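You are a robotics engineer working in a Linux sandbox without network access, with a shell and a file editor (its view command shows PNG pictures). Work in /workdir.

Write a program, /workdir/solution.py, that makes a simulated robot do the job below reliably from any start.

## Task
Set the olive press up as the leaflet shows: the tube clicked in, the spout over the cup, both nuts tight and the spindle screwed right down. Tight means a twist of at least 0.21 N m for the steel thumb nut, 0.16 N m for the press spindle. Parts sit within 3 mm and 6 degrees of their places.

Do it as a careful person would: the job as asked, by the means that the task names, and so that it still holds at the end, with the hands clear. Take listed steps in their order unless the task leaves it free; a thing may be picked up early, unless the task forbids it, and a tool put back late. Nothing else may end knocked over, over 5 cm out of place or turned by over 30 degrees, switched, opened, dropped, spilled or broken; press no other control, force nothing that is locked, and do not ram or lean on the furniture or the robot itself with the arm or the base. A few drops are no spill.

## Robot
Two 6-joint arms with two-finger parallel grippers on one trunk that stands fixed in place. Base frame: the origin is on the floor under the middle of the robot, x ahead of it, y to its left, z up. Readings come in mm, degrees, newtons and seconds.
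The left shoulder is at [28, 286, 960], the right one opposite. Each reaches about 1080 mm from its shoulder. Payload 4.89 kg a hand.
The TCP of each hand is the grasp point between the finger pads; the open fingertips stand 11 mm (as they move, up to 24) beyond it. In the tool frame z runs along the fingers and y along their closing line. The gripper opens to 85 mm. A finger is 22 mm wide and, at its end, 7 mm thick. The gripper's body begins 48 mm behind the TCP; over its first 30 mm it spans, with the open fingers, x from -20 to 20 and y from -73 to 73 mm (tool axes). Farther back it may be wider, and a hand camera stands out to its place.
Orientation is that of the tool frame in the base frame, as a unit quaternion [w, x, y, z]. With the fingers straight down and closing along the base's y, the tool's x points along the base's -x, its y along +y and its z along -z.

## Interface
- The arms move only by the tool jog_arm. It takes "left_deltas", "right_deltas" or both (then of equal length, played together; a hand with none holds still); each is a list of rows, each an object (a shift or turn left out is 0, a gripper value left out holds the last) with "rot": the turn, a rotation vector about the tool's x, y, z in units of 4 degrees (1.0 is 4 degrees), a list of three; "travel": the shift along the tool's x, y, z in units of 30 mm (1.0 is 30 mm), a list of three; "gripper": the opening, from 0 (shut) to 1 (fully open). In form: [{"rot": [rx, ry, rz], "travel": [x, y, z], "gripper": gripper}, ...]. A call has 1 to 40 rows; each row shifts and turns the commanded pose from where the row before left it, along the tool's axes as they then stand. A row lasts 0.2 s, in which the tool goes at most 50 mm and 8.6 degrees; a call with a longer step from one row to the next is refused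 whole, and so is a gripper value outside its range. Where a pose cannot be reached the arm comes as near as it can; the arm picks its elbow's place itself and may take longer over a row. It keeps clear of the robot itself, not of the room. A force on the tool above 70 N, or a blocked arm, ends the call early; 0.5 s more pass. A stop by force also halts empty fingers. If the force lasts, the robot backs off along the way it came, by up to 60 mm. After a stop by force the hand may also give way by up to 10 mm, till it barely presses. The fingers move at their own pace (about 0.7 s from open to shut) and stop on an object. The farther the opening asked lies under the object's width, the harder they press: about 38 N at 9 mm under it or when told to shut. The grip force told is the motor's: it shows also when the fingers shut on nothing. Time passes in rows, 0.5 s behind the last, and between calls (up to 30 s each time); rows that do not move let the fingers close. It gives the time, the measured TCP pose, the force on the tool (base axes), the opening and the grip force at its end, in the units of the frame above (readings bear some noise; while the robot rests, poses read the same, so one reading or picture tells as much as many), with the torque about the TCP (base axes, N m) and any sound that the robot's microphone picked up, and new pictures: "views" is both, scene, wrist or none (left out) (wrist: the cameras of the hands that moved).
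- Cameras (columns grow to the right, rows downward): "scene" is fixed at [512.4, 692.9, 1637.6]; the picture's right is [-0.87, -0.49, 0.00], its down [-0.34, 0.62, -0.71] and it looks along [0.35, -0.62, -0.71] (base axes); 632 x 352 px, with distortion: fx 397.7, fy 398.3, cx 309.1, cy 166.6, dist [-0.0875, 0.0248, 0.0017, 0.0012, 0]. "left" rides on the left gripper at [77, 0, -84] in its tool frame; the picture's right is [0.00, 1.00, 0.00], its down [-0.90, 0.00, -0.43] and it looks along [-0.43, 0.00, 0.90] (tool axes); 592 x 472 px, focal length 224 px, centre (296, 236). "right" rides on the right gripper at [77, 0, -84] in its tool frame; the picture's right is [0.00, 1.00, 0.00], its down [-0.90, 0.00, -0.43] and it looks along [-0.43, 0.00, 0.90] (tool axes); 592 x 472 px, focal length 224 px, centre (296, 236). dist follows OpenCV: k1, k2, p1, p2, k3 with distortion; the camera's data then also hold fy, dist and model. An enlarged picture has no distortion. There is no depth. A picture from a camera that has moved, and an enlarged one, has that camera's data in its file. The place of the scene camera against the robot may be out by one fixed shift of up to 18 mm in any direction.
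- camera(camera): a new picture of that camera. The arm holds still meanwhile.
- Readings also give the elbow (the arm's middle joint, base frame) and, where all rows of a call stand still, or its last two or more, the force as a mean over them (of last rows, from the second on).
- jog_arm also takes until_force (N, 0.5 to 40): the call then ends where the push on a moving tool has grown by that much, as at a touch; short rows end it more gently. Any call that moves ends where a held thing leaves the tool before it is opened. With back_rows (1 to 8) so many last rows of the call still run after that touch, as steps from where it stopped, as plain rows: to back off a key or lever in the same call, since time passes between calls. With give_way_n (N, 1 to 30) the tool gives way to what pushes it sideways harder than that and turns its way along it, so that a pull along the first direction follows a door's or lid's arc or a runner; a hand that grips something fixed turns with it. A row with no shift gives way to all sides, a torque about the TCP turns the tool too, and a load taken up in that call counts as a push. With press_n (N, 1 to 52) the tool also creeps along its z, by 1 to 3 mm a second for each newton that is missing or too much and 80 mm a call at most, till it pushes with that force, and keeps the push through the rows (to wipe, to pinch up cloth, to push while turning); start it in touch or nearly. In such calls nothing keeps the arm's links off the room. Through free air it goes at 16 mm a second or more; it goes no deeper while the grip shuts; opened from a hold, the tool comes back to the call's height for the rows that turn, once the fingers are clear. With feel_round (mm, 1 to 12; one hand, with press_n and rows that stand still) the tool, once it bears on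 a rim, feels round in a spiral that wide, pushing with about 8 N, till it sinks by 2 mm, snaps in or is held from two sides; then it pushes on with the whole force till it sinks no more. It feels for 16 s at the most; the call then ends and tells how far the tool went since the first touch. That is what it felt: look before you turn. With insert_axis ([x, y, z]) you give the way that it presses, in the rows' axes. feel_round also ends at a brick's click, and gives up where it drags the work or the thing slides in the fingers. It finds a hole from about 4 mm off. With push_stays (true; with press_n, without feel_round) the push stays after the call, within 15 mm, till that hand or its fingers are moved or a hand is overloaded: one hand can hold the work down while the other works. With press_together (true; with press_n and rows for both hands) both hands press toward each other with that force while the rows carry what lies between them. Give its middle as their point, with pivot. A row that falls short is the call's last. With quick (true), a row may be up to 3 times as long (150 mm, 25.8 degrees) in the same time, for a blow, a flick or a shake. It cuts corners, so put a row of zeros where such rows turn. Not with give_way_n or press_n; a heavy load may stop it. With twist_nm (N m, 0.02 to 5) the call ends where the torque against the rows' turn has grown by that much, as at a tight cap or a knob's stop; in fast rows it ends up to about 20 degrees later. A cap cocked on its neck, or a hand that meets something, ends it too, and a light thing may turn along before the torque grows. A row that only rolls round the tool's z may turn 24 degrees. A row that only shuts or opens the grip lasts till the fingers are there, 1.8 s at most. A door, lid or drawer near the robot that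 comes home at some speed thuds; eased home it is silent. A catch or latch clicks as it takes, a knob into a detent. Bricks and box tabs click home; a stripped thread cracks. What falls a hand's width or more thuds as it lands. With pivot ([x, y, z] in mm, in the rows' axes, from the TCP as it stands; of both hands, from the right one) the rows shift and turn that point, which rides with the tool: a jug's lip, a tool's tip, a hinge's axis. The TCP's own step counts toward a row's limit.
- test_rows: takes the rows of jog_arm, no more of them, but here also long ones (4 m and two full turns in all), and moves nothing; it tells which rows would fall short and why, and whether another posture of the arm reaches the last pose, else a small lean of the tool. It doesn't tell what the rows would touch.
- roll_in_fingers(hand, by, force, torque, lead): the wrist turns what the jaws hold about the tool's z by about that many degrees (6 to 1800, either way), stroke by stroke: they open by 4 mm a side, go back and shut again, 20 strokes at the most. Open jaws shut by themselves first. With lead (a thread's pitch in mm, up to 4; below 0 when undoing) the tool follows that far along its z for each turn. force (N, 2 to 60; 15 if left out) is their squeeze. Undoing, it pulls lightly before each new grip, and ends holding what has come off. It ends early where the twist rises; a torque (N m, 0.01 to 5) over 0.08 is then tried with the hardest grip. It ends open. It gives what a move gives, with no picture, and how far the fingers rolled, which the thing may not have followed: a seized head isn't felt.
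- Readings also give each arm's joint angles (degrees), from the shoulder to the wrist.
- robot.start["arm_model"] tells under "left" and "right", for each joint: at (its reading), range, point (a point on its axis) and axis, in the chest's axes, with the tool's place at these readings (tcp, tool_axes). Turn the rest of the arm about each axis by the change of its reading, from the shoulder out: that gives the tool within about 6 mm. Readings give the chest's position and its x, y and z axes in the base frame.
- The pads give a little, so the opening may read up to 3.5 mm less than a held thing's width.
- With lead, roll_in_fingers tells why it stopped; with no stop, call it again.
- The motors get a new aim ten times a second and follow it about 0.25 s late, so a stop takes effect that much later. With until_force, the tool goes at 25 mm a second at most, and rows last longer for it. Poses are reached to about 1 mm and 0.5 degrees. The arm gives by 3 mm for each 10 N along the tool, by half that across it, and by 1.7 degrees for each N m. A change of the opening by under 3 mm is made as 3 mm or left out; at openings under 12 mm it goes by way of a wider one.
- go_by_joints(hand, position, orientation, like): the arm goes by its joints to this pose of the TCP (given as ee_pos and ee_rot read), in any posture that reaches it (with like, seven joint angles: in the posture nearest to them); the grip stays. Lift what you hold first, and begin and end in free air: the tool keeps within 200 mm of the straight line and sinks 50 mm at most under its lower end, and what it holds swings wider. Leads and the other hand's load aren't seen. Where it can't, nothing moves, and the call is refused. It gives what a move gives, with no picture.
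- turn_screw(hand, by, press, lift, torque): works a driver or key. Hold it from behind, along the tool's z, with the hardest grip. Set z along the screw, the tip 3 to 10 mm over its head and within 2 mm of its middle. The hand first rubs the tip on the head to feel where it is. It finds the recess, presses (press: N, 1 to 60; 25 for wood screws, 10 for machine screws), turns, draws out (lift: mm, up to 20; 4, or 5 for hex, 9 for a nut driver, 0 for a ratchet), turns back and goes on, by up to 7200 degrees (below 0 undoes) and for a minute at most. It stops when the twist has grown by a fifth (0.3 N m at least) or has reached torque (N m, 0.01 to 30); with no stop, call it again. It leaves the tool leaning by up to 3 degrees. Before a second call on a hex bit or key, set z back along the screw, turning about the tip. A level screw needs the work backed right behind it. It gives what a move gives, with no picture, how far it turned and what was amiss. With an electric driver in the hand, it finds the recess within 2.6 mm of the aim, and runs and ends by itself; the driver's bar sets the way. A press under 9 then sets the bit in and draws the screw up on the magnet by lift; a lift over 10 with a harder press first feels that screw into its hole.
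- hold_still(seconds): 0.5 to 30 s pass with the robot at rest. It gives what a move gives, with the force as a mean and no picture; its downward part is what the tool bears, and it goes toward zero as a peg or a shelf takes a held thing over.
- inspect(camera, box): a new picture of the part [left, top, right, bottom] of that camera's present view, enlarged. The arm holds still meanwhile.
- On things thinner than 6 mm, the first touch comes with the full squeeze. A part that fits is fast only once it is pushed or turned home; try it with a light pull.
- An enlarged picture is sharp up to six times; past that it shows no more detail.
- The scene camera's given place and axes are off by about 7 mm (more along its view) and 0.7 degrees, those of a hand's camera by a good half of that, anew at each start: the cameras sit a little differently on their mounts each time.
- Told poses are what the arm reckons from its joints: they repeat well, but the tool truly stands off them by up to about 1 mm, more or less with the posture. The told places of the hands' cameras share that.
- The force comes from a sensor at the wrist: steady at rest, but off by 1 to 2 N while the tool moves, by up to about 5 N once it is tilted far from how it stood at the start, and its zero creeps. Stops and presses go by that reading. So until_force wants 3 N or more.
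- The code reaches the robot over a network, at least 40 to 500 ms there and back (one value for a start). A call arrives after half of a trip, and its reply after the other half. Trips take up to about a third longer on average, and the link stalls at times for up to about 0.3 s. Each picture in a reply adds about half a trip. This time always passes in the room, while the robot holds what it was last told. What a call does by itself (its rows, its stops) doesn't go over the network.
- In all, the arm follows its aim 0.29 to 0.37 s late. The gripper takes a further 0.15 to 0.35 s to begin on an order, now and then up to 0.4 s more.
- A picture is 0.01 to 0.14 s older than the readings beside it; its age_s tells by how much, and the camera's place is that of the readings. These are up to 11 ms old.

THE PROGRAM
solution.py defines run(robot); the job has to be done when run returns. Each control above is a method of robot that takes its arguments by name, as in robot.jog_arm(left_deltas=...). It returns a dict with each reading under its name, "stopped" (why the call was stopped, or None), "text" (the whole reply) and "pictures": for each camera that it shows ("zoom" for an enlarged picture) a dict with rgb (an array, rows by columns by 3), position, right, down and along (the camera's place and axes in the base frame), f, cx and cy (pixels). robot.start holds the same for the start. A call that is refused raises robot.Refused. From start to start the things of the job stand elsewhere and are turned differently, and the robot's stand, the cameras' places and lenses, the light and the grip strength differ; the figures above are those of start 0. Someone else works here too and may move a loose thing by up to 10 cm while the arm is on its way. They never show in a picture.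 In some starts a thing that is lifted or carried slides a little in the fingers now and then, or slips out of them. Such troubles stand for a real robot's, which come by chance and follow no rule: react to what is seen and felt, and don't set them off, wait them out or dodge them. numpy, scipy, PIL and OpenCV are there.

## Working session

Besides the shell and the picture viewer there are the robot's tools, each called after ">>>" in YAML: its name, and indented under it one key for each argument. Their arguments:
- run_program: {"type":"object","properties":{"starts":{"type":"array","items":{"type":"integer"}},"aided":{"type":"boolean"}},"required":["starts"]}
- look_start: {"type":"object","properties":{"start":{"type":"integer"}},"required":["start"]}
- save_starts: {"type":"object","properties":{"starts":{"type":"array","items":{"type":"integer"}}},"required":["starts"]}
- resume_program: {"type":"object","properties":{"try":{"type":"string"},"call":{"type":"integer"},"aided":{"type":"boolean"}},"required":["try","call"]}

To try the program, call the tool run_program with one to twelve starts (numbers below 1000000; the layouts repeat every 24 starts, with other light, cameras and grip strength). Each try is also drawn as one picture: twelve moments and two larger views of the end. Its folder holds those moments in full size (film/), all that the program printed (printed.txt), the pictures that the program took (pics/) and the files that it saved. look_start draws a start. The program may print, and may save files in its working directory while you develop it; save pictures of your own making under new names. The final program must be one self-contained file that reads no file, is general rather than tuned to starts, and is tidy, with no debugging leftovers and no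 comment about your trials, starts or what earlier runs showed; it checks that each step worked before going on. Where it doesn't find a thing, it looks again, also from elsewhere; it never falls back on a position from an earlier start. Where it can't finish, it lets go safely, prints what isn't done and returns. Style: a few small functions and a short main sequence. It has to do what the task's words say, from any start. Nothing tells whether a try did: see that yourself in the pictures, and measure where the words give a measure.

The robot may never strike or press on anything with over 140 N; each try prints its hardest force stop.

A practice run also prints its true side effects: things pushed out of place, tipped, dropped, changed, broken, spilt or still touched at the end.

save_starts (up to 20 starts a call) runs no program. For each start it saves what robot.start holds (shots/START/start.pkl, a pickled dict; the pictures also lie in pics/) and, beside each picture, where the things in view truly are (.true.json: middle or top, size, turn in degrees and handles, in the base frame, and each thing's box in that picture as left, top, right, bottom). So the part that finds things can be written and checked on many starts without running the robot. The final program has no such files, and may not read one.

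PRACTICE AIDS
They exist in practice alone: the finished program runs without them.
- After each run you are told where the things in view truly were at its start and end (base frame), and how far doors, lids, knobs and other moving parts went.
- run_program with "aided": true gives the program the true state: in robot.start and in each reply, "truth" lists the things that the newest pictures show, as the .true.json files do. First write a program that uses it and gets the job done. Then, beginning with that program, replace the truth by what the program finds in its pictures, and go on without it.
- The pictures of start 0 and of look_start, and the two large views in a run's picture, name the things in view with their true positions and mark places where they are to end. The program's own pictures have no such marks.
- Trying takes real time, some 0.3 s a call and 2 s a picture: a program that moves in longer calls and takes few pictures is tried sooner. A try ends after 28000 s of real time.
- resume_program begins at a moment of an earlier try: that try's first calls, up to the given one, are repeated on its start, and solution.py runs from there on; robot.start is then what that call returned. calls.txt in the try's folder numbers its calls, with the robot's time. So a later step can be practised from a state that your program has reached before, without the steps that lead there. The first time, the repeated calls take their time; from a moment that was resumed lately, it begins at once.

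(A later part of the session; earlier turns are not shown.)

```bash
cd /workdir && ls && wc -l src/*.py dev/*.py && cat mk.sh && cat src/00_head.py src/10_pose.py src/20_kin.py
```

```text
__pycache__
dev
log.txt
mk.sh
old
pics
runs
shots
solution.py
src
start0
tab.py
tab.txt
    21 src/00_head.py
    61 src/10_pose.py
    79 src/20_kin.py
    37 src/30_pic.py
   117 src/32_fit.py
    95 src/34_shapes.py
    74 src/36_find.py
   188 src/40_arm.py
   103 src/50_parts.py
   254 src/60_look.py
   208 src/70_handle.py
   179 src/80_steps.py
    98 dev/base.py
    36 dev/c1.py
    13 dev/c2.py
    25 dev/common.py
    14 dev/dA.py
    17 dev/drop.py
    40 dev/e1.py
    17 dev/f1.py
    30 dev/f2.py
    14 dev/f3.py
    43 dev/f4.py
     6 dev/full.py
    17 dev/g1.py
    23 dev/g2.py
    15 dev/g3.py
    14 dev/g4.py
    17 dev/g5.py
    23 dev/h1.py
    13 dev/h2.py
    19 dev/h3.py
   101 dev/harness.py
    25 dev/lib.py
    38 dev/mock.py
    13 dev/mont.py
     9 dev/p1.py
    26 dev/s1.py
    34 dev/s2.py
    12 dev/s3.py
     8 dev/s4.py
    38 dev/s5.py
    18 dev/t1.py
    18 dev/t10.py
    18 dev/t2.py
    30 dev/t3.py
    17 dev/t4.py
    25 dev/t5.py
    34 dev/t6.py
    18 dev/t7.py
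    42 dev/t8.py
    35 dev/t9.py
  2469 total
#!/bin/bash
cd /workdir; cat src/*.py "$@" > solution.py; python3 -m py_compile solution.py
"""Sets up the olive press in the order of its leaflet.

Lengths are in mm, angles in degrees, and poses are 4x4 matrices in the robot's base frame.
"""
import contextlib
import dataclasses
import functools
import itertools
import math

import cv2
import numpy as np
from scipy.ndimage import gaussian_filter1d
from scipy.optimize import least_squares
from scipy.spatial.transform import Rotation


class Trouble(Exception):
    """A step did not work out."""


# ---------------------------------------------------------------- poses

def shift(x=0.0, y=0.0, z=0.0):
    pose = np.eye(4)
    pose[:3, 3] = x, y, z
    return pose


def spin(axis, angle):
    """A turn about the 'x', 'y' or 'z' axis."""
    i, j = {'x': (1, 2), 'y': (2, 0), 'z': (0, 1)}[axis]
    c, s = math.cos(math.radians(angle)), math.sin(math.radians(angle))
    pose = np.eye(4)
    pose[i, i], pose[i, j], pose[j, i], pose[j, j] = c, -s, s, c
    return pose


def nudge(six):
    """The pose made of a shift and a rotation vector."""
    pose = shift(*six[:3])
    pose[:3, :3] = Rotation.from_rotvec(six[3:], degrees=True).as_matrix()
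    return pose


def between(a, b):
    """The shift and rotation vector from pose a to pose b, in a's axes."""
    step = inverse(a) @ b
    return np.r_[step[:3, 3], Rotation.from_matrix(step[:3, :3]).as_rotvec(degrees=True)]


def inverse(pose):
    back = np.eye(4)
    back[:3, :3] = pose[:3, :3].T
    return back @ shift(*-pose[:3, 3])


def carry(pose, points):
    return np.asarray(points, float) @ pose[:3, :3].T + pose[:3, 3]


def carry_balls(pose, balls):
    return np.c_[carry(pose, balls[:, :3]), balls[:, 3]]


def norm(vectors):
    return np.linalg.norm(vectors, axis=-1)


def unit(vectors):
    return vectors / np.maximum(norm(vectors), 1e-9)[..., None]


def bearing(vector):
    return math.degrees(math.atan2(vector[1], vector[0]))


def pointing(azimuth=0, tilt=0, roll=0):
    """The tool's attitude: fingers down, tilted to point towards an azimuth, rolled about itself."""
    return spin('z', azimuth) @ spin('y', 180 - tilt) @ spin('z', roll)


# ---------------------------------------------------------------- the arms' build

SHOULDER = np.array([60.0, -420.0, 960.0])      # of the right arm; the left one is its mirror image
UPPER_ARM, FOREARM, WRIST_SIDE, WRIST_NECK, HAND = 425.0, 392.0, 134.0, 100.0, 242.0
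JOINT_LOW = np.array([-100, -60, 12, -60, -160, -170])
JOINT_HIGH = np.array([100, 105, 155, 265, 160, 170])
MIRROR = {'right': np.eye(4), 'left': np.diag([1.0, -1.0, 1.0, 1.0])}


def forward(side, joints):
    """The tool's pose, and the places of the elbow and the three wrist joints."""
    elbow = shift(*SHOULDER) @ spin('z', joints[0]) @ spin('y', joints[1]) @ shift(z=UPPER_ARM)
    first = elbow @ spin('y', joints[2]) @ shift(z=FOREARM)
    second = first @ shift(y=WRIST_SIDE) @ spin('y', -joints[3])
    third = second @ shift(x=WRIST_NECK) @ spin('x', 90 - joints[4])
    tool = third @ spin('z', -joints[5]) @ pointing() @ shift(z=HAND)
    links = carry(MIRROR[side], [link[:3, 3] for link in (elbow, first, second, third)])
    return MIRROR[side] @ tool @ MIRROR[side], links


def backward(side, tool, flipped=False):
    """The joint angles for a pose of the tool, or None where the arm cannot take it."""
    tool = MIRROR[side] @ tool @ MIRROR[side]
    wrist = tool[:3, 3] - HAND * tool[:3, 2] - SHOULDER
    if norm(wrist[:2]) < 2 * WRIST_SIDE:
        return None
    pan = bearing(wrist) - math.degrees(math.asin(WRIST_SIDE / norm(wrist[:2])))
    turns = (spin('z', -pan) @ tool @ pointing())[:3, :3]
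    sign = -1 if flipped else 1
    pitch = bearing(sign * turns[[2, 0], 2])
    swing = bearing([-turns[1, 2], sign * norm(turns[1, :2])])
    roll = -bearing(sign * turns[1, [1, 0]])
    x, _, z = carry(spin('z', -pan), wrist) - WRIST_NECK * spin('y', pitch)[:3, 0]
    cosine = (x * x + z * z - UPPER_ARM ** 2 - FOREARM ** 2) / (2 * UPPER_ARM * FOREARM)
    if abs(cosine) > 1:
        return None
    bend = math.acos(cosine)
    lift = bearing([z, x]) - bearing([UPPER_ARM + FOREARM * cosine, FOREARM * math.sin(bend)])
    bend = math.degrees(bend)
    joints = np.array([pan, lift, bend, (lift + bend - pitch + 76) % 360 - 76, swing, roll])
    inside = np.all(joints > JOINT_LOW) and np.all(joints < JOINT_HIGH) and abs(joints[4]) > 20
    return joints if inside else None


def tip_length(opening):
    """How far the fingertips stand beyond the TCP."""
    return 24 - 13.4 * (opening / 85) ** 2.8


@functools.lru_cache
def hand_balls(opening):
    """Balls (x, y, z, radius) in the tool's axes that cover the gripper and its camera."""
    tip, half = tip_length(opening), opening / 2
    profile = (3.5, 4, 4), (6.5, 13, 6.5), (6.5, 22, 6.5), (6.5, 31, 6.5), (9, 46, 9), (25, 50, 8)
    finger = [(x, half + y, tip - back, r) for y, back, r in profile for x in ((-7, 0, 7) if r < 7 else (-7, 7))]
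    finger += [(0, half / 2 + 40, tip / 2 - 60, 14), (0, 58, -74, 15), (0, 20, -76, 24)]
    body = [(82, 0, -100, 21), (-42, 0, -102, 24), (0, 0, -125, 42), (0, 0, -165, 42), (0, 0, -205, 45)]
    return np.vstack([finger, np.multiply(finger, (1, -1, 1, 1)), body])


def arm_balls(side, joints, opening, load=()):
    """Balls in the base frame that cover the forearm, the wrist, the hand and its load."""
    tool, links = forward(side, joints)
    hand = np.vstack([hand_balls(opening), *load])
    limbs = np.vstack([np.linspace(links[0], links[1], 6), np.linspace(links[1], links[3], 3)[1:], links[2]])
    return np.vstack([carry_balls(tool, hand), np.c_[limbs, np.full(len(limbs), 58)]])


def gaps(balls, blocks):
    """The gap from each ball to the nearest of upright blocks (x, y, yaw, half length, half width, rounding, top)."""
    x, y, yaw, length, width, rounding, top = blocks.T
    dx, dy = balls[:, :1] - x, balls[:, 1:2] - y
    c, s = np.cos(np.radians(yaw)), np.sin(np.radians(yaw))
    beside = np.hypot(np.maximum(abs(c * dx + s * dy) - length, 0), np.maximum(abs(c * dy - s * dx) - width, 0))
    beside, above = beside - rounding, balls[:, 2:3] - top
    gap = np.where((beside > 0) & (above > 0), np.hypot(beside, above), np.maximum(beside, above))
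    return gap.min(axis=1) - balls[:, 3]
```

```bash
cd /workdir && cat src/30_pic.py src/32_fit.py src/34_shapes.py
```

```text
# ---------------------------------------------------------------- pictures

class Picture:
    """A picture with its camera, and the balls that may hide things in it."""

    def __init__(self, shot, correction, hiders, wood=None):
        self.rgb = shot['rgb'].astype(np.float32)
        self.told = np.eye(4)
        self.told[:3] = np.column_stack([shot[key] for key in ('right', 'down', 'along', 'position')])
        self.camera = self.told @ correction
        self.f, self.centre = shot['f'], np.array([shot['cx'], shot['cy']]) - 0.5
        self.hiders, self.wood = hiders, wood

    def project(self, points):
        local = carry(inverse(self.camera), points)
        return self.centre + self.f * local[..., :2] / np.maximum(local[..., 2:], 1)

    def pixel_size(self, points):
        return carry(inverse(self.camera), points)[..., 2] / self.f

    def sample(self, pixels, image=None):
        x, y = np.moveaxis(pixels.astype(np.float32), -1, 0)
        return cv2.remap(self.rgb if image is None else image, x, y, cv2.INTER_LINEAR, borderMode=cv2.BORDER_REPLICATE)

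    def shows(self, points):
        """Which of the points lie in the picture and are not hidden."""
        pixels = self.project(points)
        seen = np.all((pixels > 3) & (pixels < np.array(self.rgb.shape[1::-1]) - 4), axis=-1)
        rays = points - self.camera[:3, 3]
        lengths = norm(rays)
        for ball in self.hiders:
            offset = ball[:3] - self.camera[:3, 3]
            along = np.clip(rays @ offset / lengths, 0, lengths)
            seen &= offset @ offset - along * (2 * (rays @ offset) / lengths - along) > ball[3] ** 2
        return seen


# ---------------------------------------------------------------- fitting outlines to pictures
# An outline is an array of rows (point, tangent, tint). The tint is how the colour on the left of
# the edge differs from that on its right, as the camera sees it; with ANY, every contrast counts.

ANY, LIGHT, DARK, STEEL = (0, 0, 0), (0.3, 0.5, 0.8), (-0.58, -0.58, -0.58), (-0.3, 0.1, 0.95)
BLUE, BLACK, BROWN = (-0.75, -0.6, -0.2), (-0.85, -0.5, -0.1), (-0.7, -0.65, -0.3)
RED, OLIVE = (0.1, -0.95, -0.2), (-1.0, 1.7, -0.9)


def ring(radius, z=0, count=48):
    angles = np.arange(count) * 2 * np.pi / count
    return np.c_[radius * np.cos(angles), radius * np.sin(angles), np.full(count, z)]


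def rectangle(x, y, z=0):
    corners = np.array([(x, -y, z), (x, y, z), (-x, y, z), (-x, -y, z)])
    return np.vstack([segment(a, b, count=int(norm(b - a) / 5))[:, :3] for a, b in zip(corners, np.roll(corners, -1, 0))])


def segment(start, end, tint=ANY, count=12):
    points = np.linspace(start, end, 2 * count + 1)[1::2]
    return np.c_[points, np.tile([*unit(np.subtract(end, start)), *tint], (count, 1))]


def loop(points, tint=ANY):
    return np.c_[points, unit(np.roll(points, -1, 0) - np.roll(points, 1, 0)), np.tile(tint, (len(points), 1))]


def circle(radius, z, tint=ANY, x=0, y=0, count=48):
    return loop(ring(radius, z, count) + (x, y, 0), tint)


def backwards(edges):
    return edges * (1, 1, 1, -1, -1, -1, 1, 1, 1)


def near_side(edges, eye):
    """Which edges of an anticlockwise loop about the z axis lie on the side that faces the eye."""
    return np.cross(eye - edges[:, :3], edges[:, 3:6])[:, 2] > 0


def clear_of(edges, eye, radius, z):
    """Which of the edges below a round plate about the z axis are not hidden by it."""
    towards = eye - edges[:, :3]
    return (eye[2] < z) | (norm((edges[:, :3] + towards * (z - edges[:, 2:3]) / towards[:, 2:])[:, :2]) > radius)


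def silhouette(eye, cloud, tint, count=72):
    """The outline of the convex body that a cloud of points spans."""
    rays = cloud - eye
    ahead = unit(rays.mean(axis=0))
    across = unit(np.cross(ahead, (0.6, 0.5, 0.62)))
    flat = rays @ np.c_[across, np.cross(across, ahead)] / (rays @ ahead)[:, None]
    hull = cv2.convexHull(flat.astype(np.float32), returnPoints=False).ravel()
    hull = np.r_[hull, hull[0]]
    way = np.r_[0, np.cumsum(norm(np.diff(flat[hull], axis=0)))]
    stations = np.linspace(0, way[-1], count, endpoint=False)
    return loop(np.column_stack([np.interp(stations, way, values) for values in cloud[hull].T]), tint)


@functools.lru_cache
def lathe(*profile):
    """The cloud of a body of revolution; its profile is made of (radius, z)."""
    return np.vstack([ring(radius, z, 72) for radius, z in profile])


def find_edges(picture, outline, pose, reach):
    """For each point of an outline in view: the point, the edge found near it, its normal and its contrast."""
    edges = outline(carry(inverse(pose), picture.camera[:3, 3]))
    edges = edges[picture.shows(carry(pose, edges[:, :3]))]
    if not len(edges):
        return np.empty((0, 3)), np.empty((0, 2)), np.empty((0, 2)), np.empty(0)
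    points = carry(pose, edges[:, :3])
    pixels, size = picture.project(points), picture.pixel_size(points)
    along = unit(picture.project(carry(pose, edges[:, :3] + 0.1 * edges[:, 3:6])) - pixels)
    inward = along[:, ::-1] * (1, -1)
    width = np.maximum(reach / size, 1.5)[:, None]
    offsets = np.arange(-math.ceil(1.5 * width.max()) - 3, math.ceil(1.5 * width.max()) + 3.1, 0.5)
    lines = pixels[:, None] + offsets[:, None] * inward[:, None]
    colours = sum(picture.sample(lines + step * along[:, None]) for step in (-1.5, 0, 1.5)) / 3
    slope = gaussian_filter1d(colours, 2, axis=1, order=1) / np.sqrt(colours.mean(axis=(1, 2), keepdims=True) + 20)
    tints = edges[:, None, 6:]
    response = np.where(norm(tints) > 0, np.maximum(np.sum(slope * tints, axis=2), 0), 0.7 * norm(slope))
    peaks = (response >= np.roll(response, 1, axis=1)) & (response > np.roll(response, -1, axis=1))
    scores = (response * peaks * np.exp(-(offsets / width) ** 2))[:, 1:-1]
    best, row = scores.argmax(axis=1) + 1, np.arange(len(edges))
    before, top, after = (response[row, best + i] for i in (-1, 0, 1))
    found = offsets[best] + 0.25 * (after - before) / np.maximum(2 * top - before - after, 1e-6)
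    return edges[:, :3], pixels + found[:, None] * inward, inward * size[:, None], top * (scores.max(axis=1) > 0)


def fit(outline, pictures, place, stiffness, reaches):
    """Finds the parameters for which an outline, at place(parameters, picture), lies on the pictures' edges.

    Each parameter is drawn towards zero with its stiffness. Also gives the share of points that match.
    """
    def misses(parameters):
        return np.concatenate([
            np.sum((picture.project(carry(place(parameters, picture), points)) - found) * normals, axis=1)
            for picture, (points, found, normals, _) in zip(pictures, matches)])

    def cost(parameters):
        miss = misses(parameters)
        return np.r_[weights * miss / (1 + (3 * miss / reach) ** 2) ** 0.45, stiffness * parameters]

    parameters, stiffness = np.zeros(len(stiffness)), np.array(stiffness)
    for reach in reaches:
        matches = [find_edges(picture, outline, place(parameters, picture), reach) for picture in pictures]
        contrast = np.concatenate([match[3] for match in matches])
        if len(contrast) < 12:
            return parameters, 0.0
        weights = np.minimum(contrast / 0.3, 1)
        parameters = least_squares(cost, parameters, max_nfev=15).x
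    tolerance = np.maximum(0.8, np.concatenate([norm(match[2]) for match in matches]))
    return parameters, float(np.mean((abs(misses(parameters)) < tolerance) & (contrast > 0.08)))


# ---------------------------------------------------------------- the press and its parts
# The press's frame lies on the floor under its middle, with the cup's ring towards -x. A part's frame
# lies in the middle of its underside as it is to be fitted, with z up; the pan's spout is towards -x.
# Mats and disc go either way up, so theirs lies in their very middle.

TABLE, BOARD, BED, PAN_FLOOR, SHOULDERS, BEAM_TOP, STUD_TOPS = 740.0, 754.0, 810.0, 814.0, 904.0, 928.0, 940.0
POSTS, RING_X = (-105.0, 105.0), -117.0
RACK_TOP, SLOT_PITCH = 784.0, 52.0
TABLE_BLOCK = (950, 0, 0, 400, 900, 0, TABLE)


def press_outline(eye):
    return np.vstack([circle(80, BED, (0.7, 0, 0.7), count=96),
                      circle(28.3, BOARD + 4, LIGHT, RING_X), circle(24.3, BOARD + 4, DARK, RING_X),
                      *(circle(5, BOARD + 1, LIGHT, -145, y, 16) for y in (-120, 120)),
                      *(circle(9, SHOULDERS, LIGHT, 0, y, 16) for y in POSTS)])


def bed_outline(eye):
    return np.vstack([silhouette(eye, lathe((80, BED - 10), (80, BED)), RED, 48), circle(28.3, BOARD + 4, STEEL, RING_X)])


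def cup_outline(eye):
    return np.vstack([circle(26.5, 46), circle(24, 46, BLUE), silhouette(eye, lathe((20.5, 0), (22, 2), (26.5, 46)), BLUE)])


def pan_outline(eye):
    rim = np.vstack([circle(75, 24, STEEL, count=90), circle(72, 24, count=90)])
    spout = [segment((-104, -10.5, 16), (-78, -10.5, 16), STEEL), segment((-78, 10.5, 16), (-104, 10.5, 16), STEEL),
             *(segment((-104, y, 16), (-78, y, 16)) for y in (-7.5, 7.5))]
    return np.vstack([rim[(rim[:, 0] > 0) | (abs(rim[:, 1]) > 12)], *spout, circle(4, 19, count=12)])


def tube_outline(eye, tint=STEEL):
    facing = [angle for angle in range(0, 360, 30) if math.cos(math.radians(angle - bearing(eye))) > 0.7]
    dots = [loop(carry(spin('z', angle) @ shift(11, 0, z) @ spin('y', 90), ring(1.2, count=4)), DARK)
            for angle in facing for z in (24, 34, 44)]
    return np.vstack([silhouette(eye, lathe((10.4, 0), (10.4, 53.5), (5.2, 62)), tint), *dots])


def mat_outline(eye):
    return silhouette(eye, lathe((55, -4.3), (58, -3), (59.2, 0), (58, 3), (55, 4.3)), OLIVE, 90)


def disc_outline(eye):
    """Its rim, which is all that stands out while it is on edge."""
    rim = np.vstack([circle(60, -2, STEEL, count=120), backwards(circle(60, 2, STEEL, count=120))])
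    return rim[np.tile(near_side(rim[:120], eye), 2)]


def disc_face(eye):
    face = math.copysign(2, eye[2])
    return np.vstack([circle(60, face, count=90), circle(12.5, face, count=30)]) if abs(eye[2]) > 40 else disc_outline(eye)


def block_outline(eye):
    return np.vstack([silhouette(eye, lathe((58, 0), (58, 12)), BROWN), circle(22, 36, count=32)])


def beam_outline(eye):
    top = loop(rectangle(20, 125, 24))
    return np.vstack([silhouette(eye, np.vstack([rectangle(20, 125), top[:, :3]]), RED, 116), top[near_side(top, eye)],
                      circle(8.3, 24, DARK, count=20), *(circle(4.5, 24, DARK, 0, y, 16) for y in POSTS)])


def nut_outline(eye):
    return np.vstack([circle(14, 17, STEEL), circle(4.1, 17, DARK, count=24)])


def nut_body(eye):
    """Its whole outline, which holds from any side."""
    body, collar = silhouette(eye, lathe((13.7, 6), (14.7, 7), (14.7, 16), (13.7, 17)), ANY, 48), circle(9, 0, count=36)
    if eye[2] < 0:
        return np.vstack([body, collar, backwards(circle(4.1, 0, DARK, count=16))])
    top = [circle(13.7, 17, count=32), circle(4.1, 17, DARK, count=16)] if eye[2] > 30 else []
    return np.vstack([body, collar[near_side(collar, eye) & clear_of(collar, eye, 14, 6.5)], *top])


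def on_the_knob(points):
    """The points, moved in or out to the six-lobed side of the spindle's knob."""
    x, y, z = points.T
    radius = 25.2 + 2.3 * np.cos(6 * np.arctan2(y, x)) - np.maximum(z - 70, 0)
    return np.c_[unit(points[:, :2]) * radius[:, None], z]


def spindle_outline(eye):
    knob = silhouette(eye, on_the_knob(lathe((1, 57), (1, 70), (1, 73))), BLACK, 90)
    shaft = silhouette(eye, lathe((6, 0), (7.6, 2), (7.6, 50)), STEEL, 56)
    return np.vstack([loop(on_the_knob(knob[:, :3]), BLACK), shaft[clear_of(shaft, eye, 28, 56) & (shaft[:, 2] < 48)]])


def stand_outline(eye):
    return np.vstack([circle(8.5, 30, DARK), loop(rectangle(28, 28, 30))])
```

```bash
cd /workdir && cat src/36_find.py src/40_arm.py
```

```text
# ---------------------------------------------------------------- finding things by their colours
# For each tint, the range of its (brightness, greyness, rosiness), all measured against the table's wood.

COLOURS = {
    STEEL: ((0.1, 0.16, -0.2), (9, 0.9, 0.15)),
    BLUE: ((-9, 1.25, -9), (0, 9, 9)),
    BLACK: ((-1.4, 0.5, -0.2), (0.1, 1.45, 0.2)),
    RED: ((-9, -9, 0.15), (9, 0.9, 9)),
    BROWN: ((-1.1, 0.14, 0.02), (-0.05, 0.6, 0.25)),
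    OLIVE: ((-9, -9, -9), (9, 0.35, -0.075)),
    DARK: ((-9, -9, -9), (-0.7, 9, 9)),
}
SOFTNESS = (0.2, 0.1, 0.05)
TABLE_TOP = np.array([(x, y, TABLE) for x in range(580, 1100, 3) for y in range(-690, 690, 3)])


def wood_colour(picture):
    points = TABLE_TOP[::67]
    points = points[picture.shows(points) & (abs(points[:, 0] - 830) < 200) & (abs(abs(points[:, 1]) - 400) < 200)]
    return np.median(picture.sample(picture.project(points)[None])[0], axis=0)


def likeness(picture, tint):
    """How well each pixel has the colour of this tint, from 0 to 1."""
    red, green, blue = np.moveaxis(np.log((cv2.GaussianBlur(picture.rgb, (0, 0), 0.8) + 10) / (picture.wood + 10)), -1, 0)
    bright, cool = (red + green + blue) / 3, blue - red
    features = np.dstack([bright, cool - 0.45 * bright, red - green + 0.45 * cool])
    low, high = COLOURS[tint]
    inside = np.minimum(features - low, high - features) / SOFTNESS
    return np.clip(inside.min(axis=2) + 0.5, 0, 1).astype(np.float32)


def colour_match(picture, outline, pose, shifts=np.zeros((1, 3)), stride=1):
    """For each shift of the pose: how far the outline has its own colours inside it and others outside."""
    eye = picture.camera[:3, 3]
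    edges = outline(carry(inverse(pose), eye))[::stride]
    marks = []
    for tint in COLOURS:
        own = edges[np.all(edges[:, 6:] == tint, axis=1)]
        if len(own):
            points = carry(pose, own[:, :3])
            inward = unit(np.cross(eye - points, own[:, 3:6] @ pose[:3, :3].T))
            outside, *inside = (picture.sample(picture.project(shifts[:, None] + points + depth * inward), likeness(picture, tint))
                                for depth in (-3.5, 1.5, 4, 7))
            marks.append(np.max(inside, axis=0) - outside)
    return np.hstack(marks).mean(axis=1)


def search(picture, part, area, count):
    """The poses in which a part may be resting in an area of the table, the likeliest first."""
    image = likeness(picture, part.tint)
    size = int(4 * part.bounds(np.eye(4))[1] / picture.pixel_size(area.mean(axis=0)))
    patches = cv2.dilate(image, np.ones((11, 11))) - cv2.blur(image, (size, size))
    found = []
    for rest, yaws in (entry for entry in part.rests if entry[1]):
        tops = area + (0, 0, np.max(carry(rest, part.balls[:, :3])[:, 2] + part.balls[:, 3]))
        strength = [picture.sample(piece[None], patches)[0] for piece in np.array_split(picture.project(tops), 8)]
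        strong = np.concatenate(strength) > 0.45
        spots = area[strong][picture.shows(tops[strong])]
        cells = np.unique(spots // 60, axis=0, return_inverse=True)[1].ravel()
        for cell in set(cells):
            group = spots[cells == cell]
            middle = group.mean(axis=0)
            marks = np.array([colour_match(picture, part.outline, shift(*middle) @ spin('z', yaw) @ rest, group - middle, 3)
                              for yaw in yaws])
            found += [(mark, spot, rest, yaws[i]) for mark, i, spot in zip(marks.max(axis=0), marks.argmax(axis=0), group) if mark > 0.25]
    best = []
    for _, spot, rest, yaw in sorted(found, key=lambda entry: -entry[0]):
        if len(best) < count and all(norm(spot - better) > 25 for better, _ in best):
            best.append((spot, shift(*spot) @ spin('z', yaw) @ rest))
    return [pose for _, pose in best]


# ---------------------------------------------------------------- moving an arm

ROW_TRAVEL, ROW_TURN = 30.0, 4.0                # the units of a row
REST = np.array([-12.0, -8, 98, 100, 90, 0])
FLIP_POSTURES = {False: np.array([-11.0, -11, 130, 179, 81, -5]), True: np.array([-10.0, 3, 91, -26, -81, -5])}


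class Arm:
    """One arm with its gripper and camera; blocks maps names to the things that it must not hit."""

    def __init__(self, robot, side, blocks):
        self.robot, self.side, self.blocks = robot, side, blocks
        self.outwards = 1 if side == 'left' else -1
        self.other = self.press = self.wood = None
        self.held = self.origin = None          # the held part's pose in the tool's axes, and where it was taken
        self.load, self.things, self.correction, self.rest = [], [], np.eye(4), REST
        self.sounds = ''
        self.read(robot.start)
        self.aim = self.pose
        self.full_view = Picture(robot.start['pictures'][side], self.correction, [])
        self.mount = inverse(self.pose) @ self.full_view.told

    def read(self, reply):
        value = lambda name: np.array(reply[f'{self.side}_{name}'], float)
        self.pose = shift(*value('ee_pos'))
        self.pose[:3, :3] = Rotation.from_quat(np.roll(value('ee_rot'), -1)).as_matrix()
        self.joints = np.delete(value('joint angles'), 2)
        self.force, self.moment, self.opening = value('force'), value('moment'), float(value('opening'))
        self.reply = reply
        self.sounds += ''.join(line for line in reply.get('text', '').splitlines() if line.startswith('heard'))

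    def balls(self, joints=None, loaded=True):
        return arm_balls(self.side, self.joints if joints is None else joints, self.opening, self.load if loaded else [])

    def obstacles(self, *ignored):
        return np.array([block for name, group in self.blocks.items() if name not in ignored for block in group], float)

    def rows(self, poses, step, turn):
        """Rows that lead the commanded pose through the poses, in the tenths to which the robot takes them."""
        rows = []
        for goal in poses:
            start, whole = self.aim, between(self.aim, goal)
            count = max(1, math.ceil(max(norm(whole[:3]) / step, norm(whole[3:]) / turn)))
            for share in np.arange(1, count + 1) / count:
                six = between(self.aim, start @ nudge(share * whole)).round(1)
                rows.append({'travel': list(six[:3] / ROW_TRAVEL), 'rot': list(six[3:] / ROW_TURN)})
                self.aim = self.aim @ nudge(six)
        return rows

    def jog(self, rows, **options):
        """Plays rows; returns why they were stopped, or None."""
        for first in range(0, len(rows), 40):
            self.read(self.robot.jog_arm(**{self.side + '_deltas': rows[first:first + 40]}, **options))
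            if self.reply['stopped']:
                self.aim = self.pose
                if 'left the tool' in self.reply['stopped']:
                    self.load, self.held = [], None
                break
        return self.reply['stopped']

    def follow(self, *poses, step=30, turn=7, **options):
        return self.jog(self.rows(poses, step, turn), **options)

    def move(self, *poses, step=30):
        stopped = self.follow(*poses, step=step)
        if stopped or norm(between(self.pose, poses[-1])[:3]) > 15:
            self.aim = self.pose
            raise Trouble(f'the {self.side} arm did not get through ({stopped})')

    def settle(self, goal, within=0.45):
        """Moves to a pose and takes up what the arm's dead band leaves."""
        self.move(goal)
        for _ in range(4):
            miss = between(self.pose, goal)
            if norm(miss[:3]) < within and norm(miss[3:]) < within:
                break
            self.aim = self.aim @ nudge(-0.7 * miss)
            self.move(shift(z=2.5) @ goal, shift(z=2.5) @ goal, goal, goal)

    def grip(self, opening):
        self.jog([{'gripper': float(np.clip(opening / 85, 0, 1))}])

    def feel(self):
        """The force on the tool at rest."""
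        self.jog([{}] * 3)
        self.other.read(self.reply)
        return self.force

    def raised(self, joints):
        """Postures above this one, each with how much higher it is; straight above it as far as the arm reaches."""
        tool = forward(self.side, joints)[0]
        straight = [(rise, backward(self.side, shift(z=rise) @ tool, joints[4] < 0)) for rise in (40, 80, 130, 200)]
        swung = [(15 * angle, joints - angle * np.array([0, 1, 0, 1, 0, 0])) for angle in (0, 7, 15, 25, 40)]
        return [(rise, posture) for rise, posture in straight + swung if posture is not None and abs(posture - joints).max() < 90]

    def route(self, goal):
        """Joint angles along a free way to the goal, raised at its ends as far as needed."""
        blocks, other = self.obstacles(), self.other.balls()

        def gap(joints):
            balls = self.balls(joints)
            apart = norm(balls[:, None, :3] - other[:, :3]) - balls[:, 3:] - other[:, 3]
            return min(gaps(balls, blocks).min(), apart.min())

        if gap(goal) < -4:
            raise Trouble(f'no room for the {self.side} arm')
        tightest = min(gap(self.joints), gap(goal))
        pairs = sorted(itertools.product(self.raised(self.joints), self.raised(goal)), key=lambda pair: pair[0][0] + pair[1][0])
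        for margin, ((_, first), (_, last)) in itertools.product((20, 10, 4), pairs):
            corners = [self.joints, first, last, goal]
            way = [joints for a, b in zip(corners, corners[1:]) for joints in self.leg(a, b)]
            if all(gap(joints) > min(margin, tightest - 2) for joints in way):
                return way
        raise Trouble(f'no free way for the {self.side} arm')

    def leg(self, start, end):
        """Joint angles from start to end, at most a row apart."""
        poses = [forward(self.side, joints)[0] for joints in np.linspace(start, end, 9)]
        steps = np.array(list(map(between, poses, poses[1:])))
        count = 8 * max(norm(steps[:, :3]).max() / (20 if self.load else 38), norm(steps[:, 3:]).max() / 7.5)
        return np.linspace(start, end, math.ceil(count) + 1)[1:]

    def flip(self, flipped):
        """Turns the wrist over, where there is room for it."""
        for aside in np.outer((0, -7, 7, -14, -21), (1, 0, 0, 0, 0, 0)):
            self.travel(FLIP_POSTURES[not flipped] + aside)
            goal = FLIP_POSTURES[flipped] + aside
            pose = forward(self.side, goal)[0]
            with contextlib.suppress(self.robot.Refused):
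                self.read(self.robot.go_by_joints(hand=self.side, position=list(pose[:3, 3]), like=list(np.insert(goal, 2, 0)),
                                                  orientation=list(np.roll(Rotation.from_matrix(pose[:3, :3]).as_quat(), 1))))
                self.aim = self.pose
            if flipped == (self.joints[4] < 0):
                return
        raise Trouble(f'the {self.side} wrist could not be turned over')

    def travel(self, goal):
        """Goes to these joint angles through free air."""
        if (goal[4] < 0) != (self.joints[4] < 0):
            self.flip(bool(goal[4] < 0))
        if norm(between(self.aim, self.pose)[:3]) > 1.5 or norm(between(self.aim, self.pose)[3:]) > 0.8:
            log('aim off', between(self.aim, self.pose))
            self.aim = self.pose
        if abs(goal - self.joints).max() > 0.5:
            self.move(*(forward(self.side, joints)[0] for joints in self.route(goal)), step=45)

    def stand_by(self):
        self.travel(self.rest)

    def go(self, pose, flipped=False):
        goal = backward(self.side, pose, flipped)
        if goal is None:
            raise Trouble(f'out of reach of the {self.side} arm')
        self.travel(goal)

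    def ease(self, poses, flipped, opening, blocks):
        """How well the arm can take all these poses: more with room about it and away from its limits."""
        postures = [backward(self.side, pose, flipped) for pose in poses]
        if any(joints is None for joints in postures) or np.ptp(postures, axis=0).max() > 180:
            return -math.inf
        marks = []
        for joints in postures:
            balls = arm_balls(self.side, joints, opening)
            gap = gaps(balls, blocks).min()
            if min(gap, np.min(balls[:, 2] - balls[:, 3]) - TABLE) < 0:
                return -math.inf
            marks.append(12 * math.log(min(gap, 30) + 1) + min(joints[2], 45) / 3
                         - abs(joints[5]) / 25 - (abs(abs(joints[4]) - 90) / 25) ** 2)
        return min(marks)

    def viewpoint(self, target, distance, attitude):
        """The tool's pose from which its camera sees a target clear of the fingers."""
        sight = self.mount[:3, 3] + distance * unit(np.array([-0.17, 0, 1]))
        return shift(*target) @ attitude @ shift(*-sight)

    def snap(self, target, radius):
        """An enlarged picture of the ball about a target."""
        view = self.full_view
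        view.camera = self.pose @ self.mount @ self.correction
        corners = view.project(target + radius * np.vstack([np.eye(3), -np.eye(3)]) @ view.camera[:3, :3].T)
        size = np.array(view.rgb.shape[1::-1])
        low = np.clip(corners[[0, 1, 3, 4]].min(axis=0), 0, size - 30)
        high = np.clip(corners[[0, 1, 3, 4]].max(axis=0), low + 30, size)
        reply = self.robot.inspect(camera=self.side, box=[int(v) for v in (*low, *high)])
        hiders = np.vstack([carry_balls(self.pose, hand_balls(self.opening)[:-5]), self.other.balls(loaded=False)])
        return Picture(reply['pictures']['zoom'], self.correction, hiders, self.wood)
```

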